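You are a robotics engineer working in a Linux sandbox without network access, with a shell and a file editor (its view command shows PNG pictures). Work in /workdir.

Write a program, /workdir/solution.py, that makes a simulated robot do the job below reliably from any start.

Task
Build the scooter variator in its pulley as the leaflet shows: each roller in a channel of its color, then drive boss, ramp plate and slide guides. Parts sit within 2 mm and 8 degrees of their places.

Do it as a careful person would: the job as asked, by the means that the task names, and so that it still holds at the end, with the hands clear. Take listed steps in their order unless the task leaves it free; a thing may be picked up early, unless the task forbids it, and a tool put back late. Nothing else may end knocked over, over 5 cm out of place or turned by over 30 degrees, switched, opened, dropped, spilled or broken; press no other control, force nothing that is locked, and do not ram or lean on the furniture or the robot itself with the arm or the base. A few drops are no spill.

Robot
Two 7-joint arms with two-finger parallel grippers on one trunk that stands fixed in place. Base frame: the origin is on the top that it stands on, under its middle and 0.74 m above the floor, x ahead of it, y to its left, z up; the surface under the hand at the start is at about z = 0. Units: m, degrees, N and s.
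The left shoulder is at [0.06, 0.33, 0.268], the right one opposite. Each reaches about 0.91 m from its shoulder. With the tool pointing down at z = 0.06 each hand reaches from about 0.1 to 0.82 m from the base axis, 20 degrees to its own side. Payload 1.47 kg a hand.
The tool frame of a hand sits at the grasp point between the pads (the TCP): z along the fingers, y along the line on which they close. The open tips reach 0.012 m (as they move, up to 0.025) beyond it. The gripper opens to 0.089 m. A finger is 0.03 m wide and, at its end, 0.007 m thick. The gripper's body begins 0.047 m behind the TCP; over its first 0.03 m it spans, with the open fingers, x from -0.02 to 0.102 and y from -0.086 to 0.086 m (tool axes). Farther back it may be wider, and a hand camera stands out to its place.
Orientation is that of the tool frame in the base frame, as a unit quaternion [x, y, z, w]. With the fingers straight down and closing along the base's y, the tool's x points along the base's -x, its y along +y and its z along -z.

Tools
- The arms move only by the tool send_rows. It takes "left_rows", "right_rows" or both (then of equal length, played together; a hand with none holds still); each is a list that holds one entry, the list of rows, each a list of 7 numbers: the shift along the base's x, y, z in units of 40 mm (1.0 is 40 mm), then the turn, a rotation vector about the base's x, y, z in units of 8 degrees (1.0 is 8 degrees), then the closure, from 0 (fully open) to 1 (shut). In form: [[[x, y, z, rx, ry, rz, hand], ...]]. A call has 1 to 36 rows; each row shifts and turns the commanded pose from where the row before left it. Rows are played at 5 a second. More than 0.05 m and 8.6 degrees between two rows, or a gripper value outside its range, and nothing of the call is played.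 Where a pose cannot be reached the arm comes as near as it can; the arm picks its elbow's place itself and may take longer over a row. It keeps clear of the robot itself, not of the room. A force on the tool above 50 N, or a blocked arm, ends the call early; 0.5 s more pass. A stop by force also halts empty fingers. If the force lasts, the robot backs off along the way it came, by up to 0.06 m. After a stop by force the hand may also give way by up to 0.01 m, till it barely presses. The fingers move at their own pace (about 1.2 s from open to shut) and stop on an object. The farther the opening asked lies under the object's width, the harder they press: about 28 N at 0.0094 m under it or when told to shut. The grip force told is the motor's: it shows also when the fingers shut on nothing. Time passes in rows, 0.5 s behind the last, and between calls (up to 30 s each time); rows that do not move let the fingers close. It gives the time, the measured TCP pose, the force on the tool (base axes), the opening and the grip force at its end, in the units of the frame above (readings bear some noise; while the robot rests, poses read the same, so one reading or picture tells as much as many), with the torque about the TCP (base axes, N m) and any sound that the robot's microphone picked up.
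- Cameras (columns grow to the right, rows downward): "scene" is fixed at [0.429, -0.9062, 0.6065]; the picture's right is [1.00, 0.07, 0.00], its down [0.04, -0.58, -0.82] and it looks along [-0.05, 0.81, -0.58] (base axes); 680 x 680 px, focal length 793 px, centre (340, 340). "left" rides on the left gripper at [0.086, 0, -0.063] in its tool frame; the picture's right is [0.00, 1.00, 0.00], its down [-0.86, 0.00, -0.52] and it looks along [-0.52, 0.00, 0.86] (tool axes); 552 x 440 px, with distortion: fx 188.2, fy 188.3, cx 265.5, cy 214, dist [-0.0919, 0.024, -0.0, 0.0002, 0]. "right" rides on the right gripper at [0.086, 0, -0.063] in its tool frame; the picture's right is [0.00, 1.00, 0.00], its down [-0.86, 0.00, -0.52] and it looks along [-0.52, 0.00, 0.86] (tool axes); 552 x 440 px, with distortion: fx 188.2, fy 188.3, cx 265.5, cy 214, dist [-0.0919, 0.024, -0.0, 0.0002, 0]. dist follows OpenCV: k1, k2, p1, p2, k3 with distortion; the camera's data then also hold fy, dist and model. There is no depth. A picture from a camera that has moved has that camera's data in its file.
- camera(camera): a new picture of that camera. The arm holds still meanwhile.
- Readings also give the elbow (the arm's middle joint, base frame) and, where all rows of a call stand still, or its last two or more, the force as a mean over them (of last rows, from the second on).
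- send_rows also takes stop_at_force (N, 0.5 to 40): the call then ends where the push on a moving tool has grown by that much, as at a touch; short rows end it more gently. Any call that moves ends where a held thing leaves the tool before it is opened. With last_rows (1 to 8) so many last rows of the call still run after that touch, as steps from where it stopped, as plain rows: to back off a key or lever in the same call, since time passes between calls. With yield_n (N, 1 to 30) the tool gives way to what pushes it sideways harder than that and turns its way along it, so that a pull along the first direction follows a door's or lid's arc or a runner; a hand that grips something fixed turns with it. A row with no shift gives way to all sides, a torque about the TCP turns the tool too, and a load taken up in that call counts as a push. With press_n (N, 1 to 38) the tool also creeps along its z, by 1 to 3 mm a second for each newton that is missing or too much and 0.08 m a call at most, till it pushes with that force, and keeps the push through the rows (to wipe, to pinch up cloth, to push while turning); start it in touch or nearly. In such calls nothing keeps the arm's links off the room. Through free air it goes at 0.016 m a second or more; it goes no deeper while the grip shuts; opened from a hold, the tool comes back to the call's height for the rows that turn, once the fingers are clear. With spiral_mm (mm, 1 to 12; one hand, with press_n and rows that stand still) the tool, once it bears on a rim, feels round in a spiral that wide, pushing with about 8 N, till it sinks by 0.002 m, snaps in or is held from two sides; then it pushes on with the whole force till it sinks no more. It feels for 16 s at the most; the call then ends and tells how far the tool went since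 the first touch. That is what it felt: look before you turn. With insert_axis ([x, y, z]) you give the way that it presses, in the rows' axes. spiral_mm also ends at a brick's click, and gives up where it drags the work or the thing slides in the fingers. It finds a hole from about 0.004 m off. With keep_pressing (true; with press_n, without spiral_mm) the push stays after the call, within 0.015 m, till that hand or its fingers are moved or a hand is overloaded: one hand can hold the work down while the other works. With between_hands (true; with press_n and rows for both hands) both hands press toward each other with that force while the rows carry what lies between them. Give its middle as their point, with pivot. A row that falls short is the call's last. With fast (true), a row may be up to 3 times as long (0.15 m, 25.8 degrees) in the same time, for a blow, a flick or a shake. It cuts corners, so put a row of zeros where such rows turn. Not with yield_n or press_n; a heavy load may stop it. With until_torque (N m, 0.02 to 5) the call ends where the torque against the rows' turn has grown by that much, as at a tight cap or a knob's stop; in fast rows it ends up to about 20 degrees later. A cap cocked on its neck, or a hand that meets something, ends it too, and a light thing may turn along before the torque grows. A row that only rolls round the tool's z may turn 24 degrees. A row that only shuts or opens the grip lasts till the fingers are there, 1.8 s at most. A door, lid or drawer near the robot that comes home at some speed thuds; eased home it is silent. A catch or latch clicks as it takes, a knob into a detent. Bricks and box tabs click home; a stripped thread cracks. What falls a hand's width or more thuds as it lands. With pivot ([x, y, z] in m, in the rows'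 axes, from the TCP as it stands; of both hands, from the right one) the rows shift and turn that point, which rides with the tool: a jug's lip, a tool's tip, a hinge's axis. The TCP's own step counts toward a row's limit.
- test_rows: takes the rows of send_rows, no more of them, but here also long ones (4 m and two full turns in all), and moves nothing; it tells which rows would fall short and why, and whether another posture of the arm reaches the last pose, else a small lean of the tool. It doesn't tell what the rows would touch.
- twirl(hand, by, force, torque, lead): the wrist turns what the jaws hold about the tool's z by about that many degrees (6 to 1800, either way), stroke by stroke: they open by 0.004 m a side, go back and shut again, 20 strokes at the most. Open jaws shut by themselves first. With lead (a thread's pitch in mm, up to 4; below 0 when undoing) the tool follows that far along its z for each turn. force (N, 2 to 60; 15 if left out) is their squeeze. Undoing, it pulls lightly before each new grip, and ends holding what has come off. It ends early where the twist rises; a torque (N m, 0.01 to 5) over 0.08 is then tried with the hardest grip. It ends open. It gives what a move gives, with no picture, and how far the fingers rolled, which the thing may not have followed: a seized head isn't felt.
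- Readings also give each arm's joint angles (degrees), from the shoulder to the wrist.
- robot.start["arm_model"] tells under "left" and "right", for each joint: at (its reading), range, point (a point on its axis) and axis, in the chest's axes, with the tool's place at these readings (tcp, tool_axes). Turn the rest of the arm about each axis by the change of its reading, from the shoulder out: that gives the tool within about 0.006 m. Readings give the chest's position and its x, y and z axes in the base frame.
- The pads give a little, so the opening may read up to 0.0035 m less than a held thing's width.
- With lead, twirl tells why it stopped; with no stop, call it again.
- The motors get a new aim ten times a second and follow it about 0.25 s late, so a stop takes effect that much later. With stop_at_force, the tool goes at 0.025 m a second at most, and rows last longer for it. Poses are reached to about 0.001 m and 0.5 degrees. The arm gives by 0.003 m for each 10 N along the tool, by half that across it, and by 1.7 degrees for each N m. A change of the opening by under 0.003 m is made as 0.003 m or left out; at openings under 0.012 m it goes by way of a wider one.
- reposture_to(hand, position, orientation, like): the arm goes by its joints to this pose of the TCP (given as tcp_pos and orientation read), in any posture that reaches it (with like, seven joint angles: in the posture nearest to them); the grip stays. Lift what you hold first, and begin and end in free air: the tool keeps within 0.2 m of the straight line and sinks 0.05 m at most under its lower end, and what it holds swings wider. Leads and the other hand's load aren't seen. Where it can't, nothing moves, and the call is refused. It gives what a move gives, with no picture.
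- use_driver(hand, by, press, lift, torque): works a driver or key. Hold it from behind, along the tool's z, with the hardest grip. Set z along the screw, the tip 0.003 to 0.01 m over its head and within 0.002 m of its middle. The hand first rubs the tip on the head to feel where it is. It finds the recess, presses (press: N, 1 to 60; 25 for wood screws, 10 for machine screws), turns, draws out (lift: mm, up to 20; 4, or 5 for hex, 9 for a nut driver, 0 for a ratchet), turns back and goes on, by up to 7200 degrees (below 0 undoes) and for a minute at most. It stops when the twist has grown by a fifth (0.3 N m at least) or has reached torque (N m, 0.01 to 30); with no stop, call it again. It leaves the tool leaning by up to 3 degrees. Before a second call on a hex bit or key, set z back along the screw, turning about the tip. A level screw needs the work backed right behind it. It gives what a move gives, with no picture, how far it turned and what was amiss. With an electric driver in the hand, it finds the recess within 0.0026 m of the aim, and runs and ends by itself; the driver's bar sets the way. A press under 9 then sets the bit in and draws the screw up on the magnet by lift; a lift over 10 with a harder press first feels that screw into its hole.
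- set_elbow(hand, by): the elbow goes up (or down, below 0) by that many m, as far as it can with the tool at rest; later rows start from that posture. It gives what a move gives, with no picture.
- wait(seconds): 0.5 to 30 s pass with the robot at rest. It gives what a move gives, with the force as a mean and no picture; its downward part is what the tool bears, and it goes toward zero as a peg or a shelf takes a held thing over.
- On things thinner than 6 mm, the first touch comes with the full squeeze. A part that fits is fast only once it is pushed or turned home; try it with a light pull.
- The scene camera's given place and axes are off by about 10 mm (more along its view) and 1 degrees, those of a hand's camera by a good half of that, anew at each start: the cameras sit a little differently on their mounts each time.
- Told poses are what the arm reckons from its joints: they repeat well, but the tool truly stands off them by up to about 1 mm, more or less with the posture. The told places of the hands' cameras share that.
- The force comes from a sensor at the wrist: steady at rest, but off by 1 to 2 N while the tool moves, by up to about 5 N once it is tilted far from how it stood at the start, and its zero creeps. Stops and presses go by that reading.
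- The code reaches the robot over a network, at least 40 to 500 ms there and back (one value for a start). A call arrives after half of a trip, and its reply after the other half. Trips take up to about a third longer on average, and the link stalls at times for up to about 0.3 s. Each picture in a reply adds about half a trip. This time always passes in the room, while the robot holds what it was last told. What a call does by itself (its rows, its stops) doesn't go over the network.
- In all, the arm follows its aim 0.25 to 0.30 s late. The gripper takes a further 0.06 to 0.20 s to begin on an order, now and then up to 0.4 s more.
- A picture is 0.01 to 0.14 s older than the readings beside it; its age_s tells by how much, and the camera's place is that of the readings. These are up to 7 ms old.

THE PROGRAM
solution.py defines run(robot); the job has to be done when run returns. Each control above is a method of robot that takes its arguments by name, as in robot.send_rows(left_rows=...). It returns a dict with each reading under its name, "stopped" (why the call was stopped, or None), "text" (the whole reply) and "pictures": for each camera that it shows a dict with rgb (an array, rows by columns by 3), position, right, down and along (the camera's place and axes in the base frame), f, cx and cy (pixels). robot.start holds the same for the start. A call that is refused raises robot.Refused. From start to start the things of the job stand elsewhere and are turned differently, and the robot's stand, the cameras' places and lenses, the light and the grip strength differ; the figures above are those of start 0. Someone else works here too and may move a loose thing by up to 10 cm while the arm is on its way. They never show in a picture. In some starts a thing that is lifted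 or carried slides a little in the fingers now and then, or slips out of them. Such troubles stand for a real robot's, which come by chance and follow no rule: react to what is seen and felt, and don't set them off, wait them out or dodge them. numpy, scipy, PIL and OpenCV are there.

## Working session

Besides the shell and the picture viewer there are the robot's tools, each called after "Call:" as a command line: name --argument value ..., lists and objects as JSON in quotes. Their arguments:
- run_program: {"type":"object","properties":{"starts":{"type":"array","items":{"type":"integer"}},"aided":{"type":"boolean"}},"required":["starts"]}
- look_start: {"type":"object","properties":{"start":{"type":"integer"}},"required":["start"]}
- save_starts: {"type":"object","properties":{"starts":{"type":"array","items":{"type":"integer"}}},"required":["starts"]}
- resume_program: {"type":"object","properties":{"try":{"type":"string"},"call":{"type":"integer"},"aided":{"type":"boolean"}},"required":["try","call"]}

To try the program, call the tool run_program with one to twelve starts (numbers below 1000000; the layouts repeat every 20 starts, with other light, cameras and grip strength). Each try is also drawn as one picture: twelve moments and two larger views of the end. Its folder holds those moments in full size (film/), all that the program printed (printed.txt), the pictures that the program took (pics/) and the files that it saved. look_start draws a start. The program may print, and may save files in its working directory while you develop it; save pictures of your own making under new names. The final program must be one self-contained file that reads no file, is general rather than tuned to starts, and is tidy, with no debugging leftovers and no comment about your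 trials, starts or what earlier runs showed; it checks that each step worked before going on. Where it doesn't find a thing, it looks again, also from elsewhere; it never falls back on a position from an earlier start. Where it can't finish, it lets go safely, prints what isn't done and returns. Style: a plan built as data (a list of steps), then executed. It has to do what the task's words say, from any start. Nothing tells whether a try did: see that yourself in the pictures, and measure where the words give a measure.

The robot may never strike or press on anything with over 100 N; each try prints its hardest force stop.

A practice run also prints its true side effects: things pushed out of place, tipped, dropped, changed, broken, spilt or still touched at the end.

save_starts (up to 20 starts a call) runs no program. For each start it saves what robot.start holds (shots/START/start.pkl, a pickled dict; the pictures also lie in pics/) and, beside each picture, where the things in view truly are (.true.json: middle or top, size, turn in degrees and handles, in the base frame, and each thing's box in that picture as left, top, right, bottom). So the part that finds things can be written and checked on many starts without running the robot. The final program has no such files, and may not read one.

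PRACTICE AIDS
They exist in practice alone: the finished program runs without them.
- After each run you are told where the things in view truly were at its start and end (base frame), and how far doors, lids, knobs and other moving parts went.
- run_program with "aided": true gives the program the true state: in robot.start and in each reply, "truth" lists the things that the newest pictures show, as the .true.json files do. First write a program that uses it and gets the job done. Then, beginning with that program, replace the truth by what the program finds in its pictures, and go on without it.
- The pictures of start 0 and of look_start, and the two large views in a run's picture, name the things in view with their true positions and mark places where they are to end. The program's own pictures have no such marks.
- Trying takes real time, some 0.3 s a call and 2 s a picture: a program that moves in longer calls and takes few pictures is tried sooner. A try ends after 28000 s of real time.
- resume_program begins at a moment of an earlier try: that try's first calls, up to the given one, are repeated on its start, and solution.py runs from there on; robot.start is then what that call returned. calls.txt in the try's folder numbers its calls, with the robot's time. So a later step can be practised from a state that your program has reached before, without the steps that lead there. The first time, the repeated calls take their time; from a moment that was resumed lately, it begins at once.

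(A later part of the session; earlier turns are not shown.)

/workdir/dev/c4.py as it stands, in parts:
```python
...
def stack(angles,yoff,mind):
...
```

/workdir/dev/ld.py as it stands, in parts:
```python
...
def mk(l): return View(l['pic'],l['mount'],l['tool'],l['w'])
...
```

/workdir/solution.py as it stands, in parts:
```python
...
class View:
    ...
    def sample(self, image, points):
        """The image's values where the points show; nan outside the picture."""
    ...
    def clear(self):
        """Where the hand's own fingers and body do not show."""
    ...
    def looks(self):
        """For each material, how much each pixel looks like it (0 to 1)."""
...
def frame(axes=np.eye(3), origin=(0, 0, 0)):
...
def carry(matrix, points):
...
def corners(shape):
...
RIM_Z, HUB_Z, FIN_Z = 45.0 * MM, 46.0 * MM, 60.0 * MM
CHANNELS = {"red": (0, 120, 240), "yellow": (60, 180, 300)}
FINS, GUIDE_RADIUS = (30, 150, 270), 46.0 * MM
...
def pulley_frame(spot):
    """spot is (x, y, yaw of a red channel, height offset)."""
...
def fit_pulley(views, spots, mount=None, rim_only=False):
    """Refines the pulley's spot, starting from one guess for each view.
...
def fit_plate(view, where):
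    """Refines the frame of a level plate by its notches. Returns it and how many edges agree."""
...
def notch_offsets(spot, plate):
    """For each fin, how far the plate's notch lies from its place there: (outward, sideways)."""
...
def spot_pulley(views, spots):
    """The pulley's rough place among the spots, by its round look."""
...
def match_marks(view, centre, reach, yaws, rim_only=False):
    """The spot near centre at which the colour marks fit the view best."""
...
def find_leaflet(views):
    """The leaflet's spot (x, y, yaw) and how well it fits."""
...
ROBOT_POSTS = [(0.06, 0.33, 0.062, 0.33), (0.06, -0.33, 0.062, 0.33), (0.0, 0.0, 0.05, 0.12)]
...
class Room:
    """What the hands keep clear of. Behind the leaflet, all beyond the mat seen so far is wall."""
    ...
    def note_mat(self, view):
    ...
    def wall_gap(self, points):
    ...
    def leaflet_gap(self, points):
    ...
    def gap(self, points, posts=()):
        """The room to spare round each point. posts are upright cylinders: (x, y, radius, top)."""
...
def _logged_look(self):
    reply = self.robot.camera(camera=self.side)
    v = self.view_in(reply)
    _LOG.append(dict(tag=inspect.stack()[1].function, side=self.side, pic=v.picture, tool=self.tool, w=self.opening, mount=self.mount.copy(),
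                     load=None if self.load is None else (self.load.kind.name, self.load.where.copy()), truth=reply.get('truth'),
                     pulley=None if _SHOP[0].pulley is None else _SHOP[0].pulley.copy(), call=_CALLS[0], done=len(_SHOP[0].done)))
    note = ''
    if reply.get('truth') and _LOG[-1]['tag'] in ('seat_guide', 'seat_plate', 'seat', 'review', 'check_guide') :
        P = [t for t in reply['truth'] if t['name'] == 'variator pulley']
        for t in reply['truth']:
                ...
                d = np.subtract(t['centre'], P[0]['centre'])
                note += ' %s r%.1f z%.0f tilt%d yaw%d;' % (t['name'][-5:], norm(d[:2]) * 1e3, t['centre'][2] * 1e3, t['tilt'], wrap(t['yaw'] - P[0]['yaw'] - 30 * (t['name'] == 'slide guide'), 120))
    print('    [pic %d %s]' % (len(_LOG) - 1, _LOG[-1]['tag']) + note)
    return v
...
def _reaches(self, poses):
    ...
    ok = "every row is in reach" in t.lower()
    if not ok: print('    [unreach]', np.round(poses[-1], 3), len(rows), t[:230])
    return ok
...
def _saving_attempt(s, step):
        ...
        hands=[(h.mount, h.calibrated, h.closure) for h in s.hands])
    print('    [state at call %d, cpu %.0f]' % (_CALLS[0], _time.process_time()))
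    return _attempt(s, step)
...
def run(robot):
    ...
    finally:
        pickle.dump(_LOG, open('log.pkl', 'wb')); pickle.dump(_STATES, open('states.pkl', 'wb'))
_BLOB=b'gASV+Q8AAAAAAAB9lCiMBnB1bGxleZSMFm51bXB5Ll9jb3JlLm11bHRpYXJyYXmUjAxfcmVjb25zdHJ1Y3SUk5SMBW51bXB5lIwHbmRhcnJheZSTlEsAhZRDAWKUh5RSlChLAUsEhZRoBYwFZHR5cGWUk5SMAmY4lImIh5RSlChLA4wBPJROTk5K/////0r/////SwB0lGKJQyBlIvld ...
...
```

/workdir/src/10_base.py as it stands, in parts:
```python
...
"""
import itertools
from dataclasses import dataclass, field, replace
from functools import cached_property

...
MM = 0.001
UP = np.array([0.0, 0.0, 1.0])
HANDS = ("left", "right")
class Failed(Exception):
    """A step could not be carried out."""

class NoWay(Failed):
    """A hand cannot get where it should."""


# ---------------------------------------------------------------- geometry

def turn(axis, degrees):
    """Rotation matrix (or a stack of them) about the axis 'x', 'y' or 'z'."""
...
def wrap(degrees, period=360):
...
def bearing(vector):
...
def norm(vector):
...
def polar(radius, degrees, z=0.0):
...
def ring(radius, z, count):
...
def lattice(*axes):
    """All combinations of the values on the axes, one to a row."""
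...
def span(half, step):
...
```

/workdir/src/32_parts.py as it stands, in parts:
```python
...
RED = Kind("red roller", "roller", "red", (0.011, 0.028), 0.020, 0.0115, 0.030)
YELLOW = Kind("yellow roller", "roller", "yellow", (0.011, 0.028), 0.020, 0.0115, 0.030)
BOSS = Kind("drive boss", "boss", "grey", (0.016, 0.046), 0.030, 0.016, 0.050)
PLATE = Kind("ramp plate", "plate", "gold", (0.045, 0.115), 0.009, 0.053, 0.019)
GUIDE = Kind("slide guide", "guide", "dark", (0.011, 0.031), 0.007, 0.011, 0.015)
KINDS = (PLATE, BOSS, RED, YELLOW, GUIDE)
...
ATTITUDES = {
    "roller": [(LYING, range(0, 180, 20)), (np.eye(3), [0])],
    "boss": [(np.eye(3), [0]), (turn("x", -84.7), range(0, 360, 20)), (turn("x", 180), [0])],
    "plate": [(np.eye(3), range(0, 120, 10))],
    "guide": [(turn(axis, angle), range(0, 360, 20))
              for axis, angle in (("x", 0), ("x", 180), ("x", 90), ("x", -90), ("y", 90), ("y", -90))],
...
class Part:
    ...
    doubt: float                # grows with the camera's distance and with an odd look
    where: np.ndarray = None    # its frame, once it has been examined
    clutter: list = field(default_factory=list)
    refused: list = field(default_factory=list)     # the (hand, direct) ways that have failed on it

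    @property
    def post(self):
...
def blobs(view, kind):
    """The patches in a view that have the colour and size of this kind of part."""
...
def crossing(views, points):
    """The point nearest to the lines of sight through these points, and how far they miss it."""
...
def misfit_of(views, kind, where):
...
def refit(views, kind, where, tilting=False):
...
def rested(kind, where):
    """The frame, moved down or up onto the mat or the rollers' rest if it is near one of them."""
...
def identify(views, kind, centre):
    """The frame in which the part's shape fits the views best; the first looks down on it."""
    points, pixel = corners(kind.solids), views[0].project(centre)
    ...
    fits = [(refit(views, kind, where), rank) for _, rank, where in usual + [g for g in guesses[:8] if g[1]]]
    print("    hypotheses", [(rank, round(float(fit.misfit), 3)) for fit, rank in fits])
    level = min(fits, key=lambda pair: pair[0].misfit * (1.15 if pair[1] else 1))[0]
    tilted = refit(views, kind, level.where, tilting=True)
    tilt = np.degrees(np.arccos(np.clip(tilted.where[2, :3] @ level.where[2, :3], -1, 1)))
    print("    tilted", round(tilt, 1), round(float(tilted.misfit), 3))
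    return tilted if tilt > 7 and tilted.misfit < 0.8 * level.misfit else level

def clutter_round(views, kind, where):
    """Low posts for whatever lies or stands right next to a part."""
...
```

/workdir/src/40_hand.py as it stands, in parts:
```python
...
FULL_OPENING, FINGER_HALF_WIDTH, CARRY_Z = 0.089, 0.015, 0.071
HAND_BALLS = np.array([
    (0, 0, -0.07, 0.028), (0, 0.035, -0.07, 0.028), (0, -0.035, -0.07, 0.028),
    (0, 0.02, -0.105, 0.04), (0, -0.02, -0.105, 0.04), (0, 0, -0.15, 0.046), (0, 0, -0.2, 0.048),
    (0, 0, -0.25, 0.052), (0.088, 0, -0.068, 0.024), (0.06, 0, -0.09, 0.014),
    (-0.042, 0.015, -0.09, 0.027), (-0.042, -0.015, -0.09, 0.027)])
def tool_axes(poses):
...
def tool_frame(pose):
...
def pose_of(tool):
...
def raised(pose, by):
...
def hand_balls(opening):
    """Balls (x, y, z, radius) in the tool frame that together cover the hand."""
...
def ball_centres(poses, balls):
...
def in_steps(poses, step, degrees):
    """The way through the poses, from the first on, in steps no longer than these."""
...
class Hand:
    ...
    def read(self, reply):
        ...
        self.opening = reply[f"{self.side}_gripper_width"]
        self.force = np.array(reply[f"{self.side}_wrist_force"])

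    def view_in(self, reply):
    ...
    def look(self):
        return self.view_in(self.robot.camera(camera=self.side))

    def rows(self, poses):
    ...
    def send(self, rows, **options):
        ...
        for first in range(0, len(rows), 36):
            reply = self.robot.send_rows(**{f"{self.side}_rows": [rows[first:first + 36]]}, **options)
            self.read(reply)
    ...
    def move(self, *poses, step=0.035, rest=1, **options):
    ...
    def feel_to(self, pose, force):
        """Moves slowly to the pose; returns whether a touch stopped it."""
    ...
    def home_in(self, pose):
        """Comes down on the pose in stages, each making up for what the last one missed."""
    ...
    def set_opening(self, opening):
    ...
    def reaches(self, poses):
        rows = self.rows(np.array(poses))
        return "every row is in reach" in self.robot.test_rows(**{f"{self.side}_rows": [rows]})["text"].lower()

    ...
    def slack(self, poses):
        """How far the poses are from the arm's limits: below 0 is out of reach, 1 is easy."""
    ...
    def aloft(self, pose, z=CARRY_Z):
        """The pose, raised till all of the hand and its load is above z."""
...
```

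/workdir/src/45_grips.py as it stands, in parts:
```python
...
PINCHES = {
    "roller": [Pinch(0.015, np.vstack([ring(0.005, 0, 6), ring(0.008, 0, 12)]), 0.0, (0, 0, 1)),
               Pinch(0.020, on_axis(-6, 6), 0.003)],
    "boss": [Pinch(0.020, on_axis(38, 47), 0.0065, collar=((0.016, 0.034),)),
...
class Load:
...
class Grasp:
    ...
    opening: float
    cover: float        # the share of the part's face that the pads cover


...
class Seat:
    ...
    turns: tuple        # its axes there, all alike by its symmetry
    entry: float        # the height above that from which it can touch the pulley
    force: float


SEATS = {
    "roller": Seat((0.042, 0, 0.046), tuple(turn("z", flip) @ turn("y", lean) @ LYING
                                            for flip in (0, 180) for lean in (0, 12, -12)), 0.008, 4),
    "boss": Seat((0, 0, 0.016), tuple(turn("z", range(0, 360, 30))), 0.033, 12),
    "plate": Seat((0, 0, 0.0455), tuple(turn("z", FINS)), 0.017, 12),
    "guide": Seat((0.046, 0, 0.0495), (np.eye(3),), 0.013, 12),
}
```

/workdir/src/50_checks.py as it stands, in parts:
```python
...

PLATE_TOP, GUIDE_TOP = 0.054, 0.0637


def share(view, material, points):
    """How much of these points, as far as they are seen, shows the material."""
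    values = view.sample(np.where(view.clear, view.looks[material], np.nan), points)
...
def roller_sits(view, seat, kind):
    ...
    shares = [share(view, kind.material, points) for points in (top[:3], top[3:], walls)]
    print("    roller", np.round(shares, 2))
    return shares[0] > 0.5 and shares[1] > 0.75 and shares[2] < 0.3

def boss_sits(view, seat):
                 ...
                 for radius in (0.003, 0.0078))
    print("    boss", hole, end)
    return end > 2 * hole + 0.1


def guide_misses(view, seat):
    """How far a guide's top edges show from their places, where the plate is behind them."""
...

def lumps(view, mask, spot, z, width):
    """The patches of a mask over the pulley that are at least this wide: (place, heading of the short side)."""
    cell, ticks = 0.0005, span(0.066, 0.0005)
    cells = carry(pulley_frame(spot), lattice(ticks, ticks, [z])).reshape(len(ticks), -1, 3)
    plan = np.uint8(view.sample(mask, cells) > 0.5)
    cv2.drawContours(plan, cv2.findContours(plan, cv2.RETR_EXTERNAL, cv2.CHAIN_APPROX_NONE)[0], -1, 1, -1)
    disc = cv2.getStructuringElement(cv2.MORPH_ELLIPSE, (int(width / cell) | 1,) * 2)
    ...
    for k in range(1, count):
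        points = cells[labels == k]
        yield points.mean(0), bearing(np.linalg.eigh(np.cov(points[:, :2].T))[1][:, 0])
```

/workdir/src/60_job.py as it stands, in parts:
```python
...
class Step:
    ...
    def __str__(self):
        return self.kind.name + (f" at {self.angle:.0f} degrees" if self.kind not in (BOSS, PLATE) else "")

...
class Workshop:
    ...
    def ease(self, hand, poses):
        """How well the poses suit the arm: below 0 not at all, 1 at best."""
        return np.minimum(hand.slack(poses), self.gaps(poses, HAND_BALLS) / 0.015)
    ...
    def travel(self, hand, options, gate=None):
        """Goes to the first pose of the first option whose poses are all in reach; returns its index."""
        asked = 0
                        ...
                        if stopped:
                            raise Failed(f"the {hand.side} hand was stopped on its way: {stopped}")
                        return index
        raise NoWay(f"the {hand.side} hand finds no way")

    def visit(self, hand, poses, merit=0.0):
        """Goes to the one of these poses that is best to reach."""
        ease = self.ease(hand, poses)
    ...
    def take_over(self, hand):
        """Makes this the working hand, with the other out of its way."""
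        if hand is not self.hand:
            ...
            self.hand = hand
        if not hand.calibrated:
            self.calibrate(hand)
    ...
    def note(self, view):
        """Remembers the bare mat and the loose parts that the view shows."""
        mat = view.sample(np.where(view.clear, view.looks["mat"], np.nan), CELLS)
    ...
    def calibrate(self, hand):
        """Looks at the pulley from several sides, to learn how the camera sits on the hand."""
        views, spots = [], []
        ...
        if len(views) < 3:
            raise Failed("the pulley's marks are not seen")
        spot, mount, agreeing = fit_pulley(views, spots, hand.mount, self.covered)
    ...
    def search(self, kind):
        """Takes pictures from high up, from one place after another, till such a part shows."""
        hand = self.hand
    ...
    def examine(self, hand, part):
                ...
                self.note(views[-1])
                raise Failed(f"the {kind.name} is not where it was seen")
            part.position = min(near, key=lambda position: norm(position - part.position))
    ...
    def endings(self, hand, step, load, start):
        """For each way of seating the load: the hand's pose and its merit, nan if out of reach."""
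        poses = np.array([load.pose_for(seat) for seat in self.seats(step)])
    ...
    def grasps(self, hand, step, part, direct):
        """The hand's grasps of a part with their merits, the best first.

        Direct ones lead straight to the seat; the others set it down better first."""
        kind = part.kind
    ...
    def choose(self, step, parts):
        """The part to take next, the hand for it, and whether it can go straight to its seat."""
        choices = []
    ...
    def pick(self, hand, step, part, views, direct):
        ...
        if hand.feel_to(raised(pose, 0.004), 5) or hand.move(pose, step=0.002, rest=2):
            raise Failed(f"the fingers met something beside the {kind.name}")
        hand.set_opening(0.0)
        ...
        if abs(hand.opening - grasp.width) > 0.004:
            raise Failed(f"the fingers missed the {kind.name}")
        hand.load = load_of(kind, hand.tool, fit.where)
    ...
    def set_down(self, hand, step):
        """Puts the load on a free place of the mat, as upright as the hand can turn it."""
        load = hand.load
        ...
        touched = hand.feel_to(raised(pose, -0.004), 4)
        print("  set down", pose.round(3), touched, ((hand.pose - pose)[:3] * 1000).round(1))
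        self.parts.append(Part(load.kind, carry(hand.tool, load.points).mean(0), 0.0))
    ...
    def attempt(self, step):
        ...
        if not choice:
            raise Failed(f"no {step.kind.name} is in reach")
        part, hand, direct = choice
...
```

```bash
cd /workdir && cp -r src /tmp/src_old && python3 - <<'E'
import re
def sub(path, a, b, n=1):
    s=open(path).read(); assert a in s, (path,a); open(path,'w').write(s.replace(a,b,n))
sub('src/10_base.py','''class NoWay(Failed):
    """A hand cannot get where it should."""
''','''class NoWay(Failed):
    """A hand cannot get where it should."""


class Dropped(Failed):
    """A part has left the fingers."""
''')
sub('src/10_base.py','import itertools\n','import itertools\nfrom collections import Counter\n')
sub('src/32_parts.py','''    print("    hypotheses", [(rank, round(float(fit.misfit), 3)) for fit, rank in fits])\n''','''    print("    hypotheses", [(rank, round(float(fit.misfit), 3)) for fit, rank in fits])  # dbg\n''')
sub('src/32_parts.py','''    print("    tilted", round(tilt, 1), round(float(tilted.misfit), 3))\n''','''    print("    tilted", round(tilt, 1), round(float(tilted.misfit), 3))  # dbg\n''')
sub('src/32_parts.py','''    clutter: list = field(default_factory=list)
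    refused: list = field(default_factory=list)     # the (hand, direct) ways that have failed on it
''','''    astray: bool = False        # it lies on the pulley, out of its seat
    clutter: list = field(default_factory=list)
    refused: list = field(default_factory=list)     # the (hand, direct) ways that have failed on it
    tried: list = field(default_factory=list)       # and the headings from which they did
''')
sub('src/40_hand.py','''        self.force = np.array(reply[f"{self.side}_wrist_force"])
''','''        self.force = np.array(reply[f"{self.side}_wrist_force"])  # dbg
        if self.load and (self.opening < 0.006 or "left the tool" in (reply["stopped"] or "")):
            name, self.load = self.load.kind.name, None
            raise Dropped(f"the {name} slipped out of the fingers")
''')
sub('src/40_hand.py','''        return self.view_in(self.robot.camera(camera=self.side))
''','''        reply = self.robot.camera(camera=self.side)
        self.read(reply)
        return self.view_in(reply)
''')
sub('src/45_grips.py','''    entry: float        # the height above that from which it can touch the pulley
    force: float
''','''    entry: float        # the height above that from which it can touch the pulley
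    force: float        # with which it is felt into place
    leeway: float       # how far above its place it may be let go
''')
sub('src/45_grips.py','''(0, 12, -12)), 0.008, 4),
    "boss": Seat((0, 0, 0.016), tuple(turn("z", range(0, 360, 30))), 0.033, 12),
    "plate": Seat((0, 0, 0.0455), tuple(turn("z", FINS)), 0.017, 12),
    "guide": Seat((0.046, 0, 0.0495), (np.eye(3),), 0.013, 12),''','''(0, 12, -12)), 0.008, 4, 0.004),
    "boss": Seat((0, 0, 0.016), tuple(turn("z", range(0, 360, 30))), 0.033, 12, 0.018),
    "plate": Seat((0, 0, 0.0455), tuple(turn("z", FINS)), 0.017, 6, 0.0025),
    "guide": Seat((GUIDE_RADIUS, 0, 0.0487), (np.eye(3),), 0.014, 5, 0.0015),''')
sub('src/50_checks.py','''    print("    roller", np.round(shares, 2))\n''','''    if not (shares[1] < 0.3 or (shares[0] > 0.8 and shares[1] > 0.88 and shares[2] < 0.15)): print("    roller?", np.round(shares, 2))  # dbg\n''')
sub('src/50_checks.py','''    print("    boss", hole, end)\n''','''    if 0.7 < end / (2 * hole + 0.1) < 2: print("    boss?", hole, end)  # dbg\n''')
sub('src/50_checks.py','''def guide_misses(view, seat):''','''def plate_sits(view, spot):
    """Whether the plate's three notches lie round the fins."""
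    plate, agreeing = fit_plate(view, pulley_frame(spot) @ frame(SEATS["plate"].turns[0], SEATS["plate"].origin))
    offsets = np.array(list(notch_offsets(spot, plate).values()))
    print("    plate sits", agreeing, (offsets * 1000).round(2).tolist())  # dbg
    return agreeing >= 35 and abs(offsets).max() < 0.002


def guide_misses(view, seat):''')
sub('src/50_checks.py','''    plan = np.uint8(view.sample(mask, cells) > 0.5)
''','''    plan = np.uint8((view.sample(mask, cells) > 0.5) & (norm(cells[..., :2] - spot[:2]) < radius))
''')
sub('src/50_checks.py','''def lumps(view, mask, spot, z, width):
    """The patches of a mask over the pulley that are at least this wide: (place, heading of the short side)."""
    cell, ticks = 0.0005, span(0.066, 0.0005)
''','''def lumps(view, kind, spot):
    """The frames in which parts of this kind seem to lie on the pulley."""
    z, width, radius, origin = LUMPS[kind.shape]
    mask, cell = view.looks[kind.material] * view.clear, 0.0005
    ticks = span(radius, cell)
''')
sub('src/50_checks.py','''        points = cells[labels == k]
        yield points.mean(0), bearing(np.linalg.eigh(np.cov(points[:, :2].T))[1][:, 0])
''','''        points = cells[labels == k, :2]
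        _, sides, heading = cv2.minAreaRect(np.float32(points / MM))
        if norm(points.mean(0) - spot[:2]) > 0.018 or kind is PLATE:
            axes = turn("z", heading + 90 * (sides[0] < sides[1])) @ ATTITUDES[kind.shape][0][0]
            yield frame(axes, [*points.mean(0), origin])
''')
sub('src/50_checks.py','''PLATE_TOP, GUIDE_TOP = 0.054, 0.0637
''','''PLATE_TOP, GUIDE_TOP = 0.054, 0.0637
# For a part on the pulley: the height at which it shows, its least width, how far out it is
# looked for, and the height for its frame.
LUMPS = {"roller": (0.041, 0.0135, 0.062, 0.0415), "plate": (0.056, 0.04, 0.1, 0.047), "guide": (0.060, 0.0125, 0.056, 0.0515)}
''')
E
rm src/60_job.py
cat > src/60_shop.py <<'E'
# ---------------------------------------------------------------- the work

@dataclass(frozen=True)
class Step:
    kind: Kind
    angle: float = 0.0      # where its seat lies round the pulley

    def __str__(self):
        return self.kind.name + (f" at {self.angle:.0f} degrees" if self.kind not in (BOSS, PLATE) else "")


PLAN = [*(Step(RED, angle) for angle in CHANNELS["red"]),
        *(Step(YELLOW, angle) for angle in CHANNELS["yellow"]),
        Step(BOSS),
        Step(PLATE),
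        *(Step(GUIDE, angle) for angle in FINS)]
TRIES_PER_STEP = 9

CELL = 0.01
CELLS = lattice(np.arange(0, 0.85, CELL), span(0.85, CELL), [0]).reshape(85, -1, 3)
ALL_ROUND = np.arange(0, 360, 20)


class Workshop:
    def __init__(self, robot):
        self.robot = robot
        self.hands = [Hand(robot, side) for side in HANDS]
        self.hand = self.room = self.pulley = None      # the working hand, the Room, the pulley's spot
        self.parts, self.done = [], set()
        self.bare = np.zeros(CELLS.shape[:2], bool)

    def sector(self, step):
        """The frame on the pulley's axis whose x points to the step's seat."""
        return pulley_frame(self.pulley) @ frame(turn("z", step.angle))

    def seats(self, step):
        seat = SEATS[step.kind.shape]
        return [self.sector(step) @ frame(axes, seat.origin) for axes in seat.turns]

    def mark(self, step, done):
        self.done = self.done | {step} if done else self.done - {step}

    # ------------------------------------------------------------ getting about

    def posts(self, but=None):
        """What stands on the mat, but for one part; for a part astray, the pulley in detail."""
        posts = [part.post for part in self.parts if part is not but and part.doubt < 1.5 and not part.astray]
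        if but is None or not but.astray:
            return [(*self.pulley[:2], 0.061, 0.066), (*self.pulley[:2], 0.082, 0.022), *posts]
        relief = [(0, 0, 0.06, 0.0405), (0, 0, 0.02, HUB_Z), *((0.0585, a, 0.002, RIM_Z) for a in range(0, 360, 5)),
                  *((r, a, 0.0015, FIN_Z) for r, a in lattice([0.0475, 0.052, 0.056], FINS))]
        for step in self.done:
            relief += {"roller": [(0.03, step.angle, 0.009, 0.046)], "boss": [(0, 0, 0.016, 0.05), (0, 0, 0.01, 0.066)],
                       "plate": [(0, 0, 0.053, PLATE_TOP), (0, 0, 0.016, 0.064)],
                       "guide": [(GUIDE_RADIUS, step.angle, 0.0105, GUIDE_TOP)]}[step.kind.shape]
        return posts + [(*carry(pulley_frame(self.pulley), polar(r, a))[:2], *size) for r, a, *size in relief]

    def gaps(self, poses, balls, posts=()):
        return (self.room.gap(ball_centres(poses, balls), posts) - balls[:, 3]).min(-1)

    def ease(self, hand, poses):
        """How well the poses suit the arm: below 0 not at all, 1 at best."""
        return np.minimum(hand.slack(poses), self.gaps(poses, HAND_BALLS) / 0.015)

    def ways(self, hand, goal, gate):
        """The ways to a pose that keep clear of the room and of the arm's limits."""
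        balls = hand.balls()
        for way in hand.ways(hand.pose, goal, gate):
            poses = np.vstack([way[0], in_steps(way, 0.02, 10)])
            if all(spare.min() >= min(0.0, spare[0]) for spare in (self.gaps(poses, balls), hand.slack(poses))):
                yield way

    def travel(self, hand, options, gate=None):
        """Goes to the first pose of the first option whose poses are all in reach; returns its index."""
        ways = ((index, way) for index, poses in enumerate(options[:60])
                for way in itertools.islice(self.ways(hand, poses[0], gate), 3 if gate else 1))
        for index, way in itertools.islice(ways, 15):
            if hand.reaches([*way, *options[index][1:]]):
                if hand.move(*way) or norm(hand.pose[:3] - way[-1, :3]) > 0.008:
                    raise Failed(f"the {hand.side} hand was stopped on its way")
                return index
        raise NoWay(f"the {hand.side} hand finds no way")

    def visit(self, hand, poses, merit=0.0):
        """Goes to the one of these poses that is best to reach."""
        ease = self.ease(hand, poses)
        merit = merit + ease - abs(hand.roll(poses) - hand.roll(hand.pose)) / 300
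        self.travel(hand, [[poses[i]] for i in np.argsort(-merit) if ease[i] > 0])

    def park(self, hand):
        outward = np.sign(hand.shoulder[1])
        out, radius, roll = lattice(np.arange(-40, 91, 10), [0.24, 0.3], [-90, 0, 90]).T
        places = hand.shoulder * [1, 1, 0] + polar(radius, outward * out, 0.46)
        self.visit(hand, np.column_stack([places, outward * out + 180 + roll, 0 * roll]), out / 30 - radius * 3)

    def other(self, hand):
        return next(other for other in self.hands if other is not hand)

    def nearest_hand(self):
        return min(self.hands, key=lambda hand: norm(hand.shoulder[:2] - self.pulley[:2]))

    def take_over(self, hand):
        """Makes this the working hand, with the other out of its way."""
        if hand is not self.hand:
            self.park(self.other(hand))
            self.hand = hand
        if not hand.calibrated:
            self.calibrate(hand)

    # ------------------------------------------------------------ looking

    def note(self, view):
        """Remembers the bare mat and the loose parts that the view shows."""
        mat = np.where(view.clear, view.looks["mat"], np.nan)
        seen, steep = view.sample(mat, CELLS), norm((CELLS - view.position)[..., :2]) < 1.3 * view.position[2]
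        self.bare = np.where(steep & np.isfinite(seen), seen > 0.5, self.bare)
        self.parts = [part for part in self.parts if norm(part.position - view.position) > part.doubt + 0.3
                      or not (view.sample(mat, part.position + ring(0.006, 0, 6)) > 0.8).all()]
        for part in (part for kind in KINDS for part in blobs(view, kind)):
            hidden = self.room.leaflet_gap(np.linspace(view.position, part.position, 30)).min() < 0
            taken = any(norm(part.position[:2] - post[:2]) < post[2] for post in [*ROBOT_POSTS, (*self.pulley[:2], 0.082)])
            if hidden or taken or self.room.wall_gap(part.position) < 0.1:
                continue
            known = [other for other in self.parts if other.kind is part.kind
                     and norm((other.position - part.position)[:2]) < part.kind.radius + 0.012]
            if not known:
                self.parts.append(part)
            elif part.doubt < known[0].doubt + 0.05 and known[0].where is None:
                known[0].position, known[0].doubt = part.position, part.doubt

    def look_round(self):
        """Finds the leaflet and the pulley, turning the wrists for other views if need be."""
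        views = [hand.view_in(self.robot.start) for hand in self.hands]
        for swing in (40, -80, None):
            leaflet, leaflet_fit = find_leaflet(views)
            pulley, pulley_fit = spot_pulley(views, lattice(np.arange(0.1, 0.7, 0.006), span(0.6, 0.006), [0]))
            print("  first look", leaflet.round(3), round(leaflet_fit, 2), pulley.round(3), round(pulley_fit, 2))  # dbg
            if min(leaflet_fit, pulley_fit) > (1.8 if swing else 1.2):
                break
            if swing is None:
                raise Failed("the leaflet and the pulley are not seen")
            for hand in self.hands:
                hand.move(hand.pose + [0, 0, 0, swing, 0])
                views.append(hand.look())
        self.room, self.pulley = Room(leaflet), np.r_[pulley, 0.0]
        for view in views:
            self.room.note_mat(view)
        for view in views:
            self.note(view)

    def calibrate(self, hand):
        """Looks at the pulley from several sides, to learn how the camera sits on the hand."""
        views, spots = [], []
        centre, yaws, rim_only = self.pulley, np.arange(0, 120, 3), Step(PLATE) in self.done
        for k, roll in enumerate(np.linspace(100, -100, 5) * (1 if hand.roll(hand.pose) > 0 else -1)):
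            radius, aside, twist = lattice([0.04, 0.02], np.arange(-180, 180, 30), [-30, 0, 30]).T
            places = polar(radius, 144 * k + aside, (0.115, 0.145)[k % 2]) + [*centre[:2], 0]
            poses = np.column_stack([places, bearing(places - hand.shoulder) + 180 + roll + twist, 0 * twist])
            self.visit(hand, poses, 30 * radius - abs(aside) / 200 - abs(twist) / 100)
            view = hand.look()
            spot, fit = match_marks(view, centre, 0.03, yaws, rim_only)
            if fit > 0.4:
                views.append(view)
                spots.append(spot)
                centre, yaws = spots[0], spots[0][2] + span(6, 3)
        if len(views) < 3:
            raise Failed("the pulley's marks are not seen")
        spot, mount, agreeing = fit_pulley(views, spots, hand.mount, rim_only)
        print("  calibrated", hand.side, spot.round(4), mount.round(4), agreeing, len(views))  # dbg
        if self.other(hand).calibrated:
            spot[2] = self.pulley[2] + wrap(spot[2] - self.pulley[2], 120)
        self.pulley, hand.mount = spot, mount
        if agreeing < (25 if rim_only else 60):
            raise Failed("the pulley's marks are not seen clearly")
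        hand.calibrated = True
        for view in views:
            self.note(view)

    def see_pulley(self, view, rim_only):
        """Follows the pulley, which has some play in its stand."""
        for reach, swing in ((0.002, 6), (0.008, 60)):
            spot, _ = match_marks(view, self.pulley, reach, self.pulley[2] + span(swing, 3), rim_only)
            spot, _, agreeing = fit_pulley([view], [spot], rim_only=rim_only)
            print("    pulley", ((spot - self.pulley) * [1000, 1000, 1, 1000]).round(2), agreeing)  # dbg
            if agreeing >= 15:
                self.pulley = spot
                return
        raise Failed("the pulley's marks are not seen")

    def look_at(self, hand, point, aheads=(0.08, 0.055, 0.03), yaws=ALL_ROUND, height=0.1):
        """A view of the point, with the TCP that far ahead of it. At 0.086 the camera is right above."""
        yaw, ahead, z = lattice(yaws, aheads, [height, height + 0.06]).T
        poses = np.column_stack([polar(ahead, yaw, z) + [*point[:2], 0], yaw, 0 * yaw])
        self.visit(hand, poses, 30 * ahead - 15 * z)
        return hand.look()

    def search(self, kind):
        """Takes pictures from high up, from one place after another, till such a part shows."""
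        for hand, aside, yaw in itertools.product((self.hand, self.other(self.hand)), (0, 0.25), (0, 120, 240)):
            self.take_over(hand)
            places = self.pulley[:2] + lattice(span(0.3, 0.1), span(0.3, 0.1))
            poses = np.column_stack([places, np.tile([0.28, yaw + 60 * (aside > 0), 0], (len(places), 1))])
            try:
                self.visit(hand, poses, -8 * norm(places - self.pulley[:2] - polar(aside, yaw + 60)[:2]))
            except NoWay:
                continue
            view = hand.look()
            self.room.note_mat(view)
            self.note(view)
            if any(part.kind is kind and part.doubt < 1.5 for part in self.parts):
                return

    def examine(self, hand, part):
        """Looks at a part from close by, from above and from the side; returns the view from above."""
        kind, views, points = part.kind, [], []
        for aheads in ((0.08, 0.055, 0.03), (0.0, -0.02)):
            views.append(self.look_at(hand, part.position, aheads))
            near = [seen.position for seen in blobs(views[-1], kind) if norm(seen.position - part.position) < 0.03]
            if not near:
                self.parts.remove(part)
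                self.note(views[-1])
                raise Failed(f"the {kind.name} is not where it was seen")
            part.position = min(near, key=lambda position: norm(position - part.position))
            points.append(part.position)
        centre, miss = crossing(views, points)
        fit = identify(views, kind, centre)
        print("    examined", (centre * 1000).round(1), round(miss * 1000, 1), (fit.where[:3, 3] * 1000).round(1), bearing(fit.where[:3, 0]).round(1), "up", fit.where[2, :3].round(2), round(fit.misfit, 3))  # dbg
        part.where, part.doubt = fit.where, 0.0
        part.position = carry(fit.where, corners(kind.solids)).mean(0)
        if fit.misfit > 0.45 or miss > 0.006:
            part.doubt = 3.0
            raise Failed(f"what seemed a {kind.name} does not look like one")
        part.clutter = clutter_round(views, kind, fit.where)
        self.note(views[0])
        return views[0]

    def guide_sits(self, hand, step):
        """Whether the guide is in its place and at its height, seen from above and from the side."""
        middle, radial = self.seats(step)[0][:3, 3], self.pulley[2] + step.angle
        views = [self.look_at(hand, middle, height=0.11),
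                 self.look_at(hand, middle, [0.016], radial + lattice([-90, 90], span(15, 15)).sum(1), 0.11)]
        misses = np.concatenate([guide_misses(view, self.sector(step)) for view in views])
        print("    guide", step.angle, (misses * 1000).round(1))  # dbg
        return misses.min() > -0.0013 and misses.max() < 0.002

    def review(self):
        """Looks down on the pulley, to learn which steps are done and what lies astray on it."""
        hand = self.hand
        view = self.look_at(hand, self.pulley, [0.055], height=0.11)
        closed = covered(view, self.pulley)
        self.see_pulley(view, closed)
        self.note(view)
        found = [(kind, where) for kind in ((PLATE, GUIDE) if closed else (PLATE, RED, YELLOW))
                 for where in lumps(view, kind, self.pulley)]

        def at_seat(step):
            place = carry(self.sector(step), [SEATED_RADIUS[step.kind.shape], 0, 0])
            return [where for kind, where in found if kind is step.kind and norm((where[:3, 3] - place)[:2]) < 0.007]

        guides = [step for step in PLAN if step.kind is GUIDE and at_seat(step)]
        for step in PLAN:
            if step.kind is GUIDE:
                self.mark(step, step in guides and self.guide_sits(hand, step))
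            elif step.kind is PLATE:
                self.mark(step, closed and (bool(guides) or plate_sits(view, self.pulley)))
            elif not any(kind is PLATE for kind, _ in found):
                sector = self.sector(step)
                self.mark(step, boss_sits(view, sector) if step.kind is BOSS else roller_sits(view, sector, step.kind))
        seated = [id(where) for step in self.done if step.kind is not BOSS for where in at_seat(step)]
        earlier = [part for part in self.parts if part.astray]
        self.parts = [part for part in self.parts if not part.astray]
        for kind, where in found:
            if id(where) not in seated:
                same = [part for part in earlier if norm(part.position - where[:3, 3]) < 0.005]
                self.parts += same[:1] or [Part(kind, where[:3, 3], 0.0, where, astray=True)]
                print("    astray", kind.name, (carry(np.linalg.inv(pulley_frame(self.pulley)), where[:3, 3]) * 1000).round(1))  # dbg

    # ------------------------------------------------------------ planning

    def endings(self, hand, step, load, start):
        """For each way of seating the load: the hand's pose and its merit, nan if out of reach."""
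        poses = np.array([load.pose_for(seat) for seat in self.seats(step)])
        poses[:, 2] += FINGER_HALF_WIDTH * np.sin(np.radians(abs(poses[:, 4])))
        ease = self.ease(hand, poses)
        merit = ease - abs(poses[:, 4]) / 15 - abs(hand.roll(poses) - hand.roll(start)) / 600
        return poses, np.where(ease > 0, merit, np.nan)

    def grasps(self, hand, step, part, direct):
        """The hand's grasps of a part with their merits, the best first.

        Direct ones lead straight to the seat; the others set it down better first."""
        kind = part.kind
        usual = frame(ATTITUDES[kind.shape][0][0], part.position * [1, 1, kind.shape == "roller"])
        where = usual if part.where is None else part.where
        if direct and (part.astray or tilt_of(kind, where[2, 2]) > (15 if kind.shape == "roller" else 3)):
            return []
        found, posts = [], self.posts(but=part)
        for pinch, spare in itertools.product(PINCHES[kind.shape][:1 if direct else None], (0.014, 0.007)):
            poses, cover = pinch_poses(kind, pinch, where, direct)
            balls = hand_balls(pinch.width + spare)
            ease, gaps = self.ease(hand, poses), self.gaps(poses, balls, posts)
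            cramped = np.minimum(self.gaps(poses, balls, part.clutter), gaps).clip(None, 0.002) - 0.002
            merit = ease + 2 * np.sqrt(cover) + 250 * cramped + 30 * spare - abs(poses[:, 4]) / (25 if direct else 80)
            merit -= sum(1.0 * (abs(wrap(poses[:, 3] - yaw)) < 25) for yaw in part.tried)
            if not direct:
                x, _, z = (where[:3, 2] @ tool_axes(poses)).T
                leans = np.radians(np.linspace(LEANS[0], LEANS[-1], 19))[:, None]
                merit -= tilt_of(kind, np.sin(leans) * x - np.cos(leans) * z).min(0) / 15 + 3
            for i in np.flatnonzero((ease > 0) & (gaps > 0)):
                ending = self.endings(hand, step, load_of(kind, tool_frame(poses[i]), where), poses[i])[1] if direct else [0]
                if np.isfinite(ending).any():
                    found.append((merit[i] + np.nanmax(ending), Grasp(poses[i], pinch.width, pinch.width + spare)))
        return sorted(found, key=lambda option: -option[0])

    def choose(self, step, parts):
        """The part to take next, the hand for it, and whether it can go straight to its seat."""
        choices = []
        for direct, part, hand in itertools.product((True, False), parts, self.hands):
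            grasps = self.grasps(hand, step, part, direct)
            if grasps:
                merit = grasps[0][0] + 0.7 * (hand is self.hand) + 8 * part.astray - 2 * part.doubt
                choices.append((merit - 2.5 * part.refused.count((hand.side, direct)), part, hand, direct))
        print("    choices", [(round(float(m), 1), p.position[:2].round(2).tolist(), h.side, d) for m, p, h, d in sorted(choices, key=lambda c: -c[0])[:3]])  # dbg
        return max(choices, key=lambda choice: choice[0])[1:] if choices else None

    # ------------------------------------------------------------ handling

    def pick(self, hand, step, part, direct, from_above):
        kind, where = part.kind, part.where
        part.refused.append((hand.side, direct))
        grasps = [grasp for _, grasp in self.grasps(hand, step, part, direct)]
        grasp = grasps[self.travel(hand, [[hand.aloft(grasp.pose), grasp.pose] for grasp in grasps])]
        part.tried.append(grasp.pose[3])
        hand.set_opening(grasp.opening)
        hand.move(hand.aloft(grasp.pose, carry(where, corners(kind.solids))[:, 2].max() + 0.012), step=0.02, rest=2)
        if from_above is not None:
            view = hand.look()
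            where = refit([from_above, view], kind, where).where
            print("    again", ((where - part.where)[:3, 3] * 1000).round(1), round(float(misfit_of([view], kind, where)), 3), "grasp", grasp.pose[3:].round(), grasp.width, grasp.opening)  # dbg
            if misfit_of([view], kind, where) > 0.45 or norm((where - part.where)[:2, 3]) > 0.003:
                part.where = None
                part.refused.pop()
                raise Failed(f"the {kind.name} has moved")
            where = rested(kind, where)
        pose = pose_of(where @ np.linalg.inv(part.where) @ tool_frame(grasp.pose))
        hand.move(raised(pose, hand.pose[2] - pose[2] - 0.005), step=0.015, rest=2)
        if part.astray:
            if hand.feel_to(pose, 4):
                hand.move(raised(hand.pose, 0.0015))
        elif hand.feel_to(raised(pose, 0.004), 5) or hand.move(pose, step=0.002, rest=2):
            raise Failed(f"the fingers met something beside the {kind.name}")
        hand.set_opening(0.0)
        print("    gripped", hand.opening, ((hand.pose - pose)[:3] * 1000).round(1), hand.force)  # dbg
        if abs(hand.opening - grasp.width) > (0.004 if direct else 0.008):
            hand.set_opening(grasp.opening)
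            raise Failed(f"the fingers missed the {kind.name}")
        self.parts.remove(part)
        hand.load = load_of(kind, hand.tool, where)
        if hand.feel_to(raised(hand.pose, 0.015), 15) if part.astray else hand.move(hand.aloft(hand.pose)):
            self.let_go(hand, 0.006)
            raise Failed(f"the {kind.name} is caught")

    def set_down(self, hand):
        """Puts the load on a free place of the mat, as upright as the hand can turn it."""
        load = hand.load
        free = CELL * cv2.distanceTransform(self.bare.astype(np.uint8), cv2.DIST_L2, 5)[::3, ::3]
        places = CELLS[::3, ::3][free > load.kind.radius + 0.03]
        places = places[self.room.gap(places + 0.005 * UP, self.posts()) > 0.004]
        awkward = (abs(norm(places[:, :2] - self.nearest_hand().shoulder[:2]) - 0.42) - 0.15).clip(0)
        crowding = (0.16 - norm(places[:, :2] - self.pulley[:2])).clip(0)
        cost = 3 * norm(places[:, :2] - hand.pose[:2]) + 30 * awkward + 10 * crowding
        index, yaw, lean = lattice(np.argsort(cost)[:25], np.arange(0, 360, 30), np.arange(-42, 55, 6)).T
        poses = np.column_stack([places[index.astype(int)], yaw, lean])
        axes, balls = tool_axes(poses), hand_balls(hand.opening + 0.012)
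        part_low = (load.points @ axes[:, 2].T).min(0)
        hand_low = (balls[:, :3] @ axes[:, 2].T - balls[:, 3:]).min(0)
        poses[:, :3] -= axes @ load.points.mean(0) * [1, 1, 0] + np.minimum(part_low, hand_low)[:, None] * UP
        ease = np.minimum(self.ease(hand, poses), self.gaps(raised(poses, 0.016), balls, self.posts()) / 0.015)
        merit = ease - cost[index.astype(int)] - tilt_of(load.kind, axes[:, 2] @ load.where[:3, 2]) / 10 \
            - 200 * (part_low - hand_low).clip(0) - abs(lean) / 100 - abs(hand.roll(poses) - hand.roll(hand.pose)) / 400
        poses = [poses[i] for i in np.argsort(-merit) if ease[i] > 0]
        pose = poses[self.travel(hand, [[hand.aloft(pose), pose] for pose in poses[:60]])]
        hand.move(raised(pose, 0.022))
        hand.feel_to(raised(pose, -0.008), 4)
        print("    set down", pose.round(3), ((hand.pose - pose)[:3] * 1000).round(1))  # dbg
        self.parts.append(Part(load.kind, carry(hand.tool, load.points).mean(0), 0.0))
        self.let_go(hand, 0.012)

    def let_go(self, hand, spare):
        hand.load = None
        hand.set_opening(hand.opening + spare)
        hand.move(hand.aloft(hand.pose), step=0.012)
        hand.set_opening(FULL_OPENING)

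    # ------------------------------------------------------------ seating

    def lower(self, hand, step, turned, height):
        """Feels the load down from that height above its seat; returns whether it got there."""
        seat, pose = SEATS[step.kind.shape], self.endings(hand, step, hand.load, hand.pose)[0][turned]
        if hand.pose[2] > pose[2] + height:
            hand.home_in(raised(pose, height))
        else:
            hand.move(raised(pose, height), step=0.01, rest=2)
        hand.feel_to(pose, seat.force)
        print("    down", ((hand.pose - pose) * [1000, 1000, 1000, 1, 1]).round(1), hand.force)  # dbg
        return hand.pose[2] - pose[2] < seat.leeway

    def seat_straight(self, hand, step, turned):
        self.see_pulley(hand.look(), False)
        return self.lower(hand, step, turned, SEATS[step.kind.shape].entry)

    def seat_plate(self, hand, step, turned):
        """Lowers the plate, and does so again till its notches are seen to be round the fins."""
        down = False
        for round_ in range(5):
            view = hand.look()
            self.see_pulley(view, True)
            plate, agreeing = fit_plate(view, hand.tool @ hand.load.where)
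            off = abs(np.array(list(notch_offsets(self.pulley, plate).values()))).max()
            print("    plate", agreeing, round(off * 1000, 2), (plate[2, 3] * 1000).round(1))  # dbg
            if agreeing < 28:
                return False
            if down and off < (0.0006, 0.0012)[round_ > 2]:
                return True
            hand.load.where = np.linalg.inv(hand.tool) @ plate
            down = self.lower(hand, step, turned, 0.005 if down else SEATS["plate"].entry)
        return False

    def seat_guide(self, hand, step, _):
        """Slips the guide over its fin, shifts it to the plate's notch, and slides it home."""
        view = hand.look()
        self.see_pulley(view, True)
        plate, agreeing = fit_plate(view, self.seats(Step(PLATE))[0])
        aside = np.clip(notch_offsets(self.pulley, plate)[step.angle][1], -MM, MM) * (agreeing >= 15)
        print("    notch", agreeing, round(aside * 1000, 2))  # dbg
        seat, place = SEATS["guide"], self.seats(step)[0]

        def at(outward, sideways, height):
            return hand.load.pose_for(place @ frame(origin=(outward, sideways, height)))

        hand.home_in(at(-MM, 0, seat.entry))
        for outward, sideways in ((1.2 * MM, 1.5 * aside), (0, aside), (2.4 * MM, aside), (-1.2 * MM, 0)):
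            for pose in (at(outward - 2.2 * MM, 0, 8 * MM), at(outward, sideways, 7.3 * MM),
                         at(outward, sideways, 3.8 * MM), at(outward - MM, 0, 0)):
                touched = hand.feel_to(pose, seat.force)
                print("      slide", touched, (carry(np.linalg.inv(place) @ hand.tool, hand.load.where[:3, 3]) * 1000).round(1), (hand.force @ place[:3, :3]).round(1))  # dbg
                if touched:
                    break
            if hand.pose[2] - at(0, 0, 0)[2] < seat.leeway:
                return True
            hand.move(raised(hand.pose, at(0, 0, seat.entry)[2] - hand.pose[2]), at(-MM, 0, seat.entry), step=0.004, rest=2)
        return False

    def seat(self, hand, step):
        poses, merit = self.endings(hand, step, hand.load, hand.pose)
        order = [i for i in np.argsort(-merit) if np.isfinite(merit[i])]
        gate = None if step.kind in (BOSS, PLATE) else (self.pulley[:2], 0.11)
        turned = order[self.travel(hand, [[hand.aloft(poses[i]), poses[i]] for i in order], gate)]
        method = {PLATE: self.seat_plate, GUIDE: self.seat_guide}.get(step.kind, self.seat_straight)
        if not method(hand, step, turned):
            raise Failed(f"the {step.kind.name} does not go in")
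        self.let_go(hand, 0.0032 if step.kind.shape == "roller" else 0.008)
        self.review()

    # ------------------------------------------------------------ the steps

    def attempt(self, step):
        """One try at a step: a part is taken, and either seated or set down for a better grasp."""
        self.take_over(self.hand or self.nearest_hand())
        choice = self.choose(step, [part for part in self.parts if part.kind is step.kind and part.doubt < 1.5])
        if not choice:
            self.parts = [part for part in self.parts if part.kind is not step.kind or part.astray or part.doubt == 3.0]
            self.search(step.kind)
            choice = self.choose(step, [part for part in self.parts if part.kind is step.kind])
        if not choice:
            raise Failed(f"no {step.kind.name} is in reach")
        part, hand, direct = choice
        self.take_over(hand)
        if part.astray:
            self.pick(hand, step, part, False, None)
            self.set_down(hand)
            return self.review()
        part.refused.append((hand.side, direct))
        from_above = self.examine(hand, part)
        part.refused.pop()
        choice = self.choose(step, [part])
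        if choice and choice[1] is hand:
            self.pick(hand, step, part, choice[2], from_above)
            self.seat(hand, step) if choice[2] else self.set_down(hand)

    def free_hand(self):
        """Empties the working hand, and lifts it clear."""
        hand = self.hand
        try:
            hand.move(hand.aloft(hand.pose), step=0.01)
            if hand.load:
                self.set_down(hand)
        except Dropped:
            hand.move(hand.aloft(hand.pose), step=0.01)
        hand.set_opening(FULL_OPENING)

    def recover(self):
        """After a failure, looks what has become of the part and of the pulley."""
        hand = self.hand
        if hand.closure > 0:
            place = hand.pose[:3]
            self.free_hand()
            self.note(self.look_at(hand, place, [0.03], height=0.16))
            self.review()

    def withdraw(self):
        """Leaves the hands empty and clear of the work."""
        hand = self.hand
        if hand.load:
            hand.load = None
            hand.feel_to(hand.pose * [1, 1, 0, 1, 1], 4)
            self.let_go(hand, 0.012)
        hand.move(hand.aloft(hand.pose, 0.12))


def execute(shop, plan):
    """Works through the plan, in its order but for parts that are alike, till all is seen to be done."""
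    tries = Counter()
    while waiting := [step for step in plan if step not in shop.done]:
        step = min((step for step in waiting if step.kind is waiting[0].kind), key=lambda step: tries[step] // 3)
        if tries[step] >= TRIES_PER_STEP:
            raise Failed(f"the {step} has failed {tries[step]} times")
        tries[step] += 1
        print(step)  # dbg
        try:
            shop.attempt(step)
        except Failed as trouble:
            print(f"{step}: {trouble}")
            with suppress(Failed):
                shop.recover()
            if shop.hand is None or shop.hand.load:
                raise


def run(robot):
    shop = Workshop(robot)
    try:
        shop.look_round()
        execute(shop, PLAN)
    except (Failed, robot.Refused) as trouble:
        print("Giving up:", trouble)
    if shop.hand:
        shop.withdraw()
    missing = [str(step) for step in PLAN if step not in shop.done]
    print("Not done: " + ", ".join(missing) if missing else "The variator is built.")
E
python3 - <<'E'
def sub(path, a, b, n=1):
    s=open(path).read(); assert a in s, (path,a); open(path,'w').write(s.replace(a,b,n))
sub('/workdir/src/10_base.py','from dataclasses','from contextlib import suppress\nfrom dataclasses')
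sub('/workdir/src/50_checks.py','''PLATE_TOP, GUIDE_TOP = 0.054, 0.0637
''','''PLATE_TOP, GUIDE_TOP = 0.054, 0.0637
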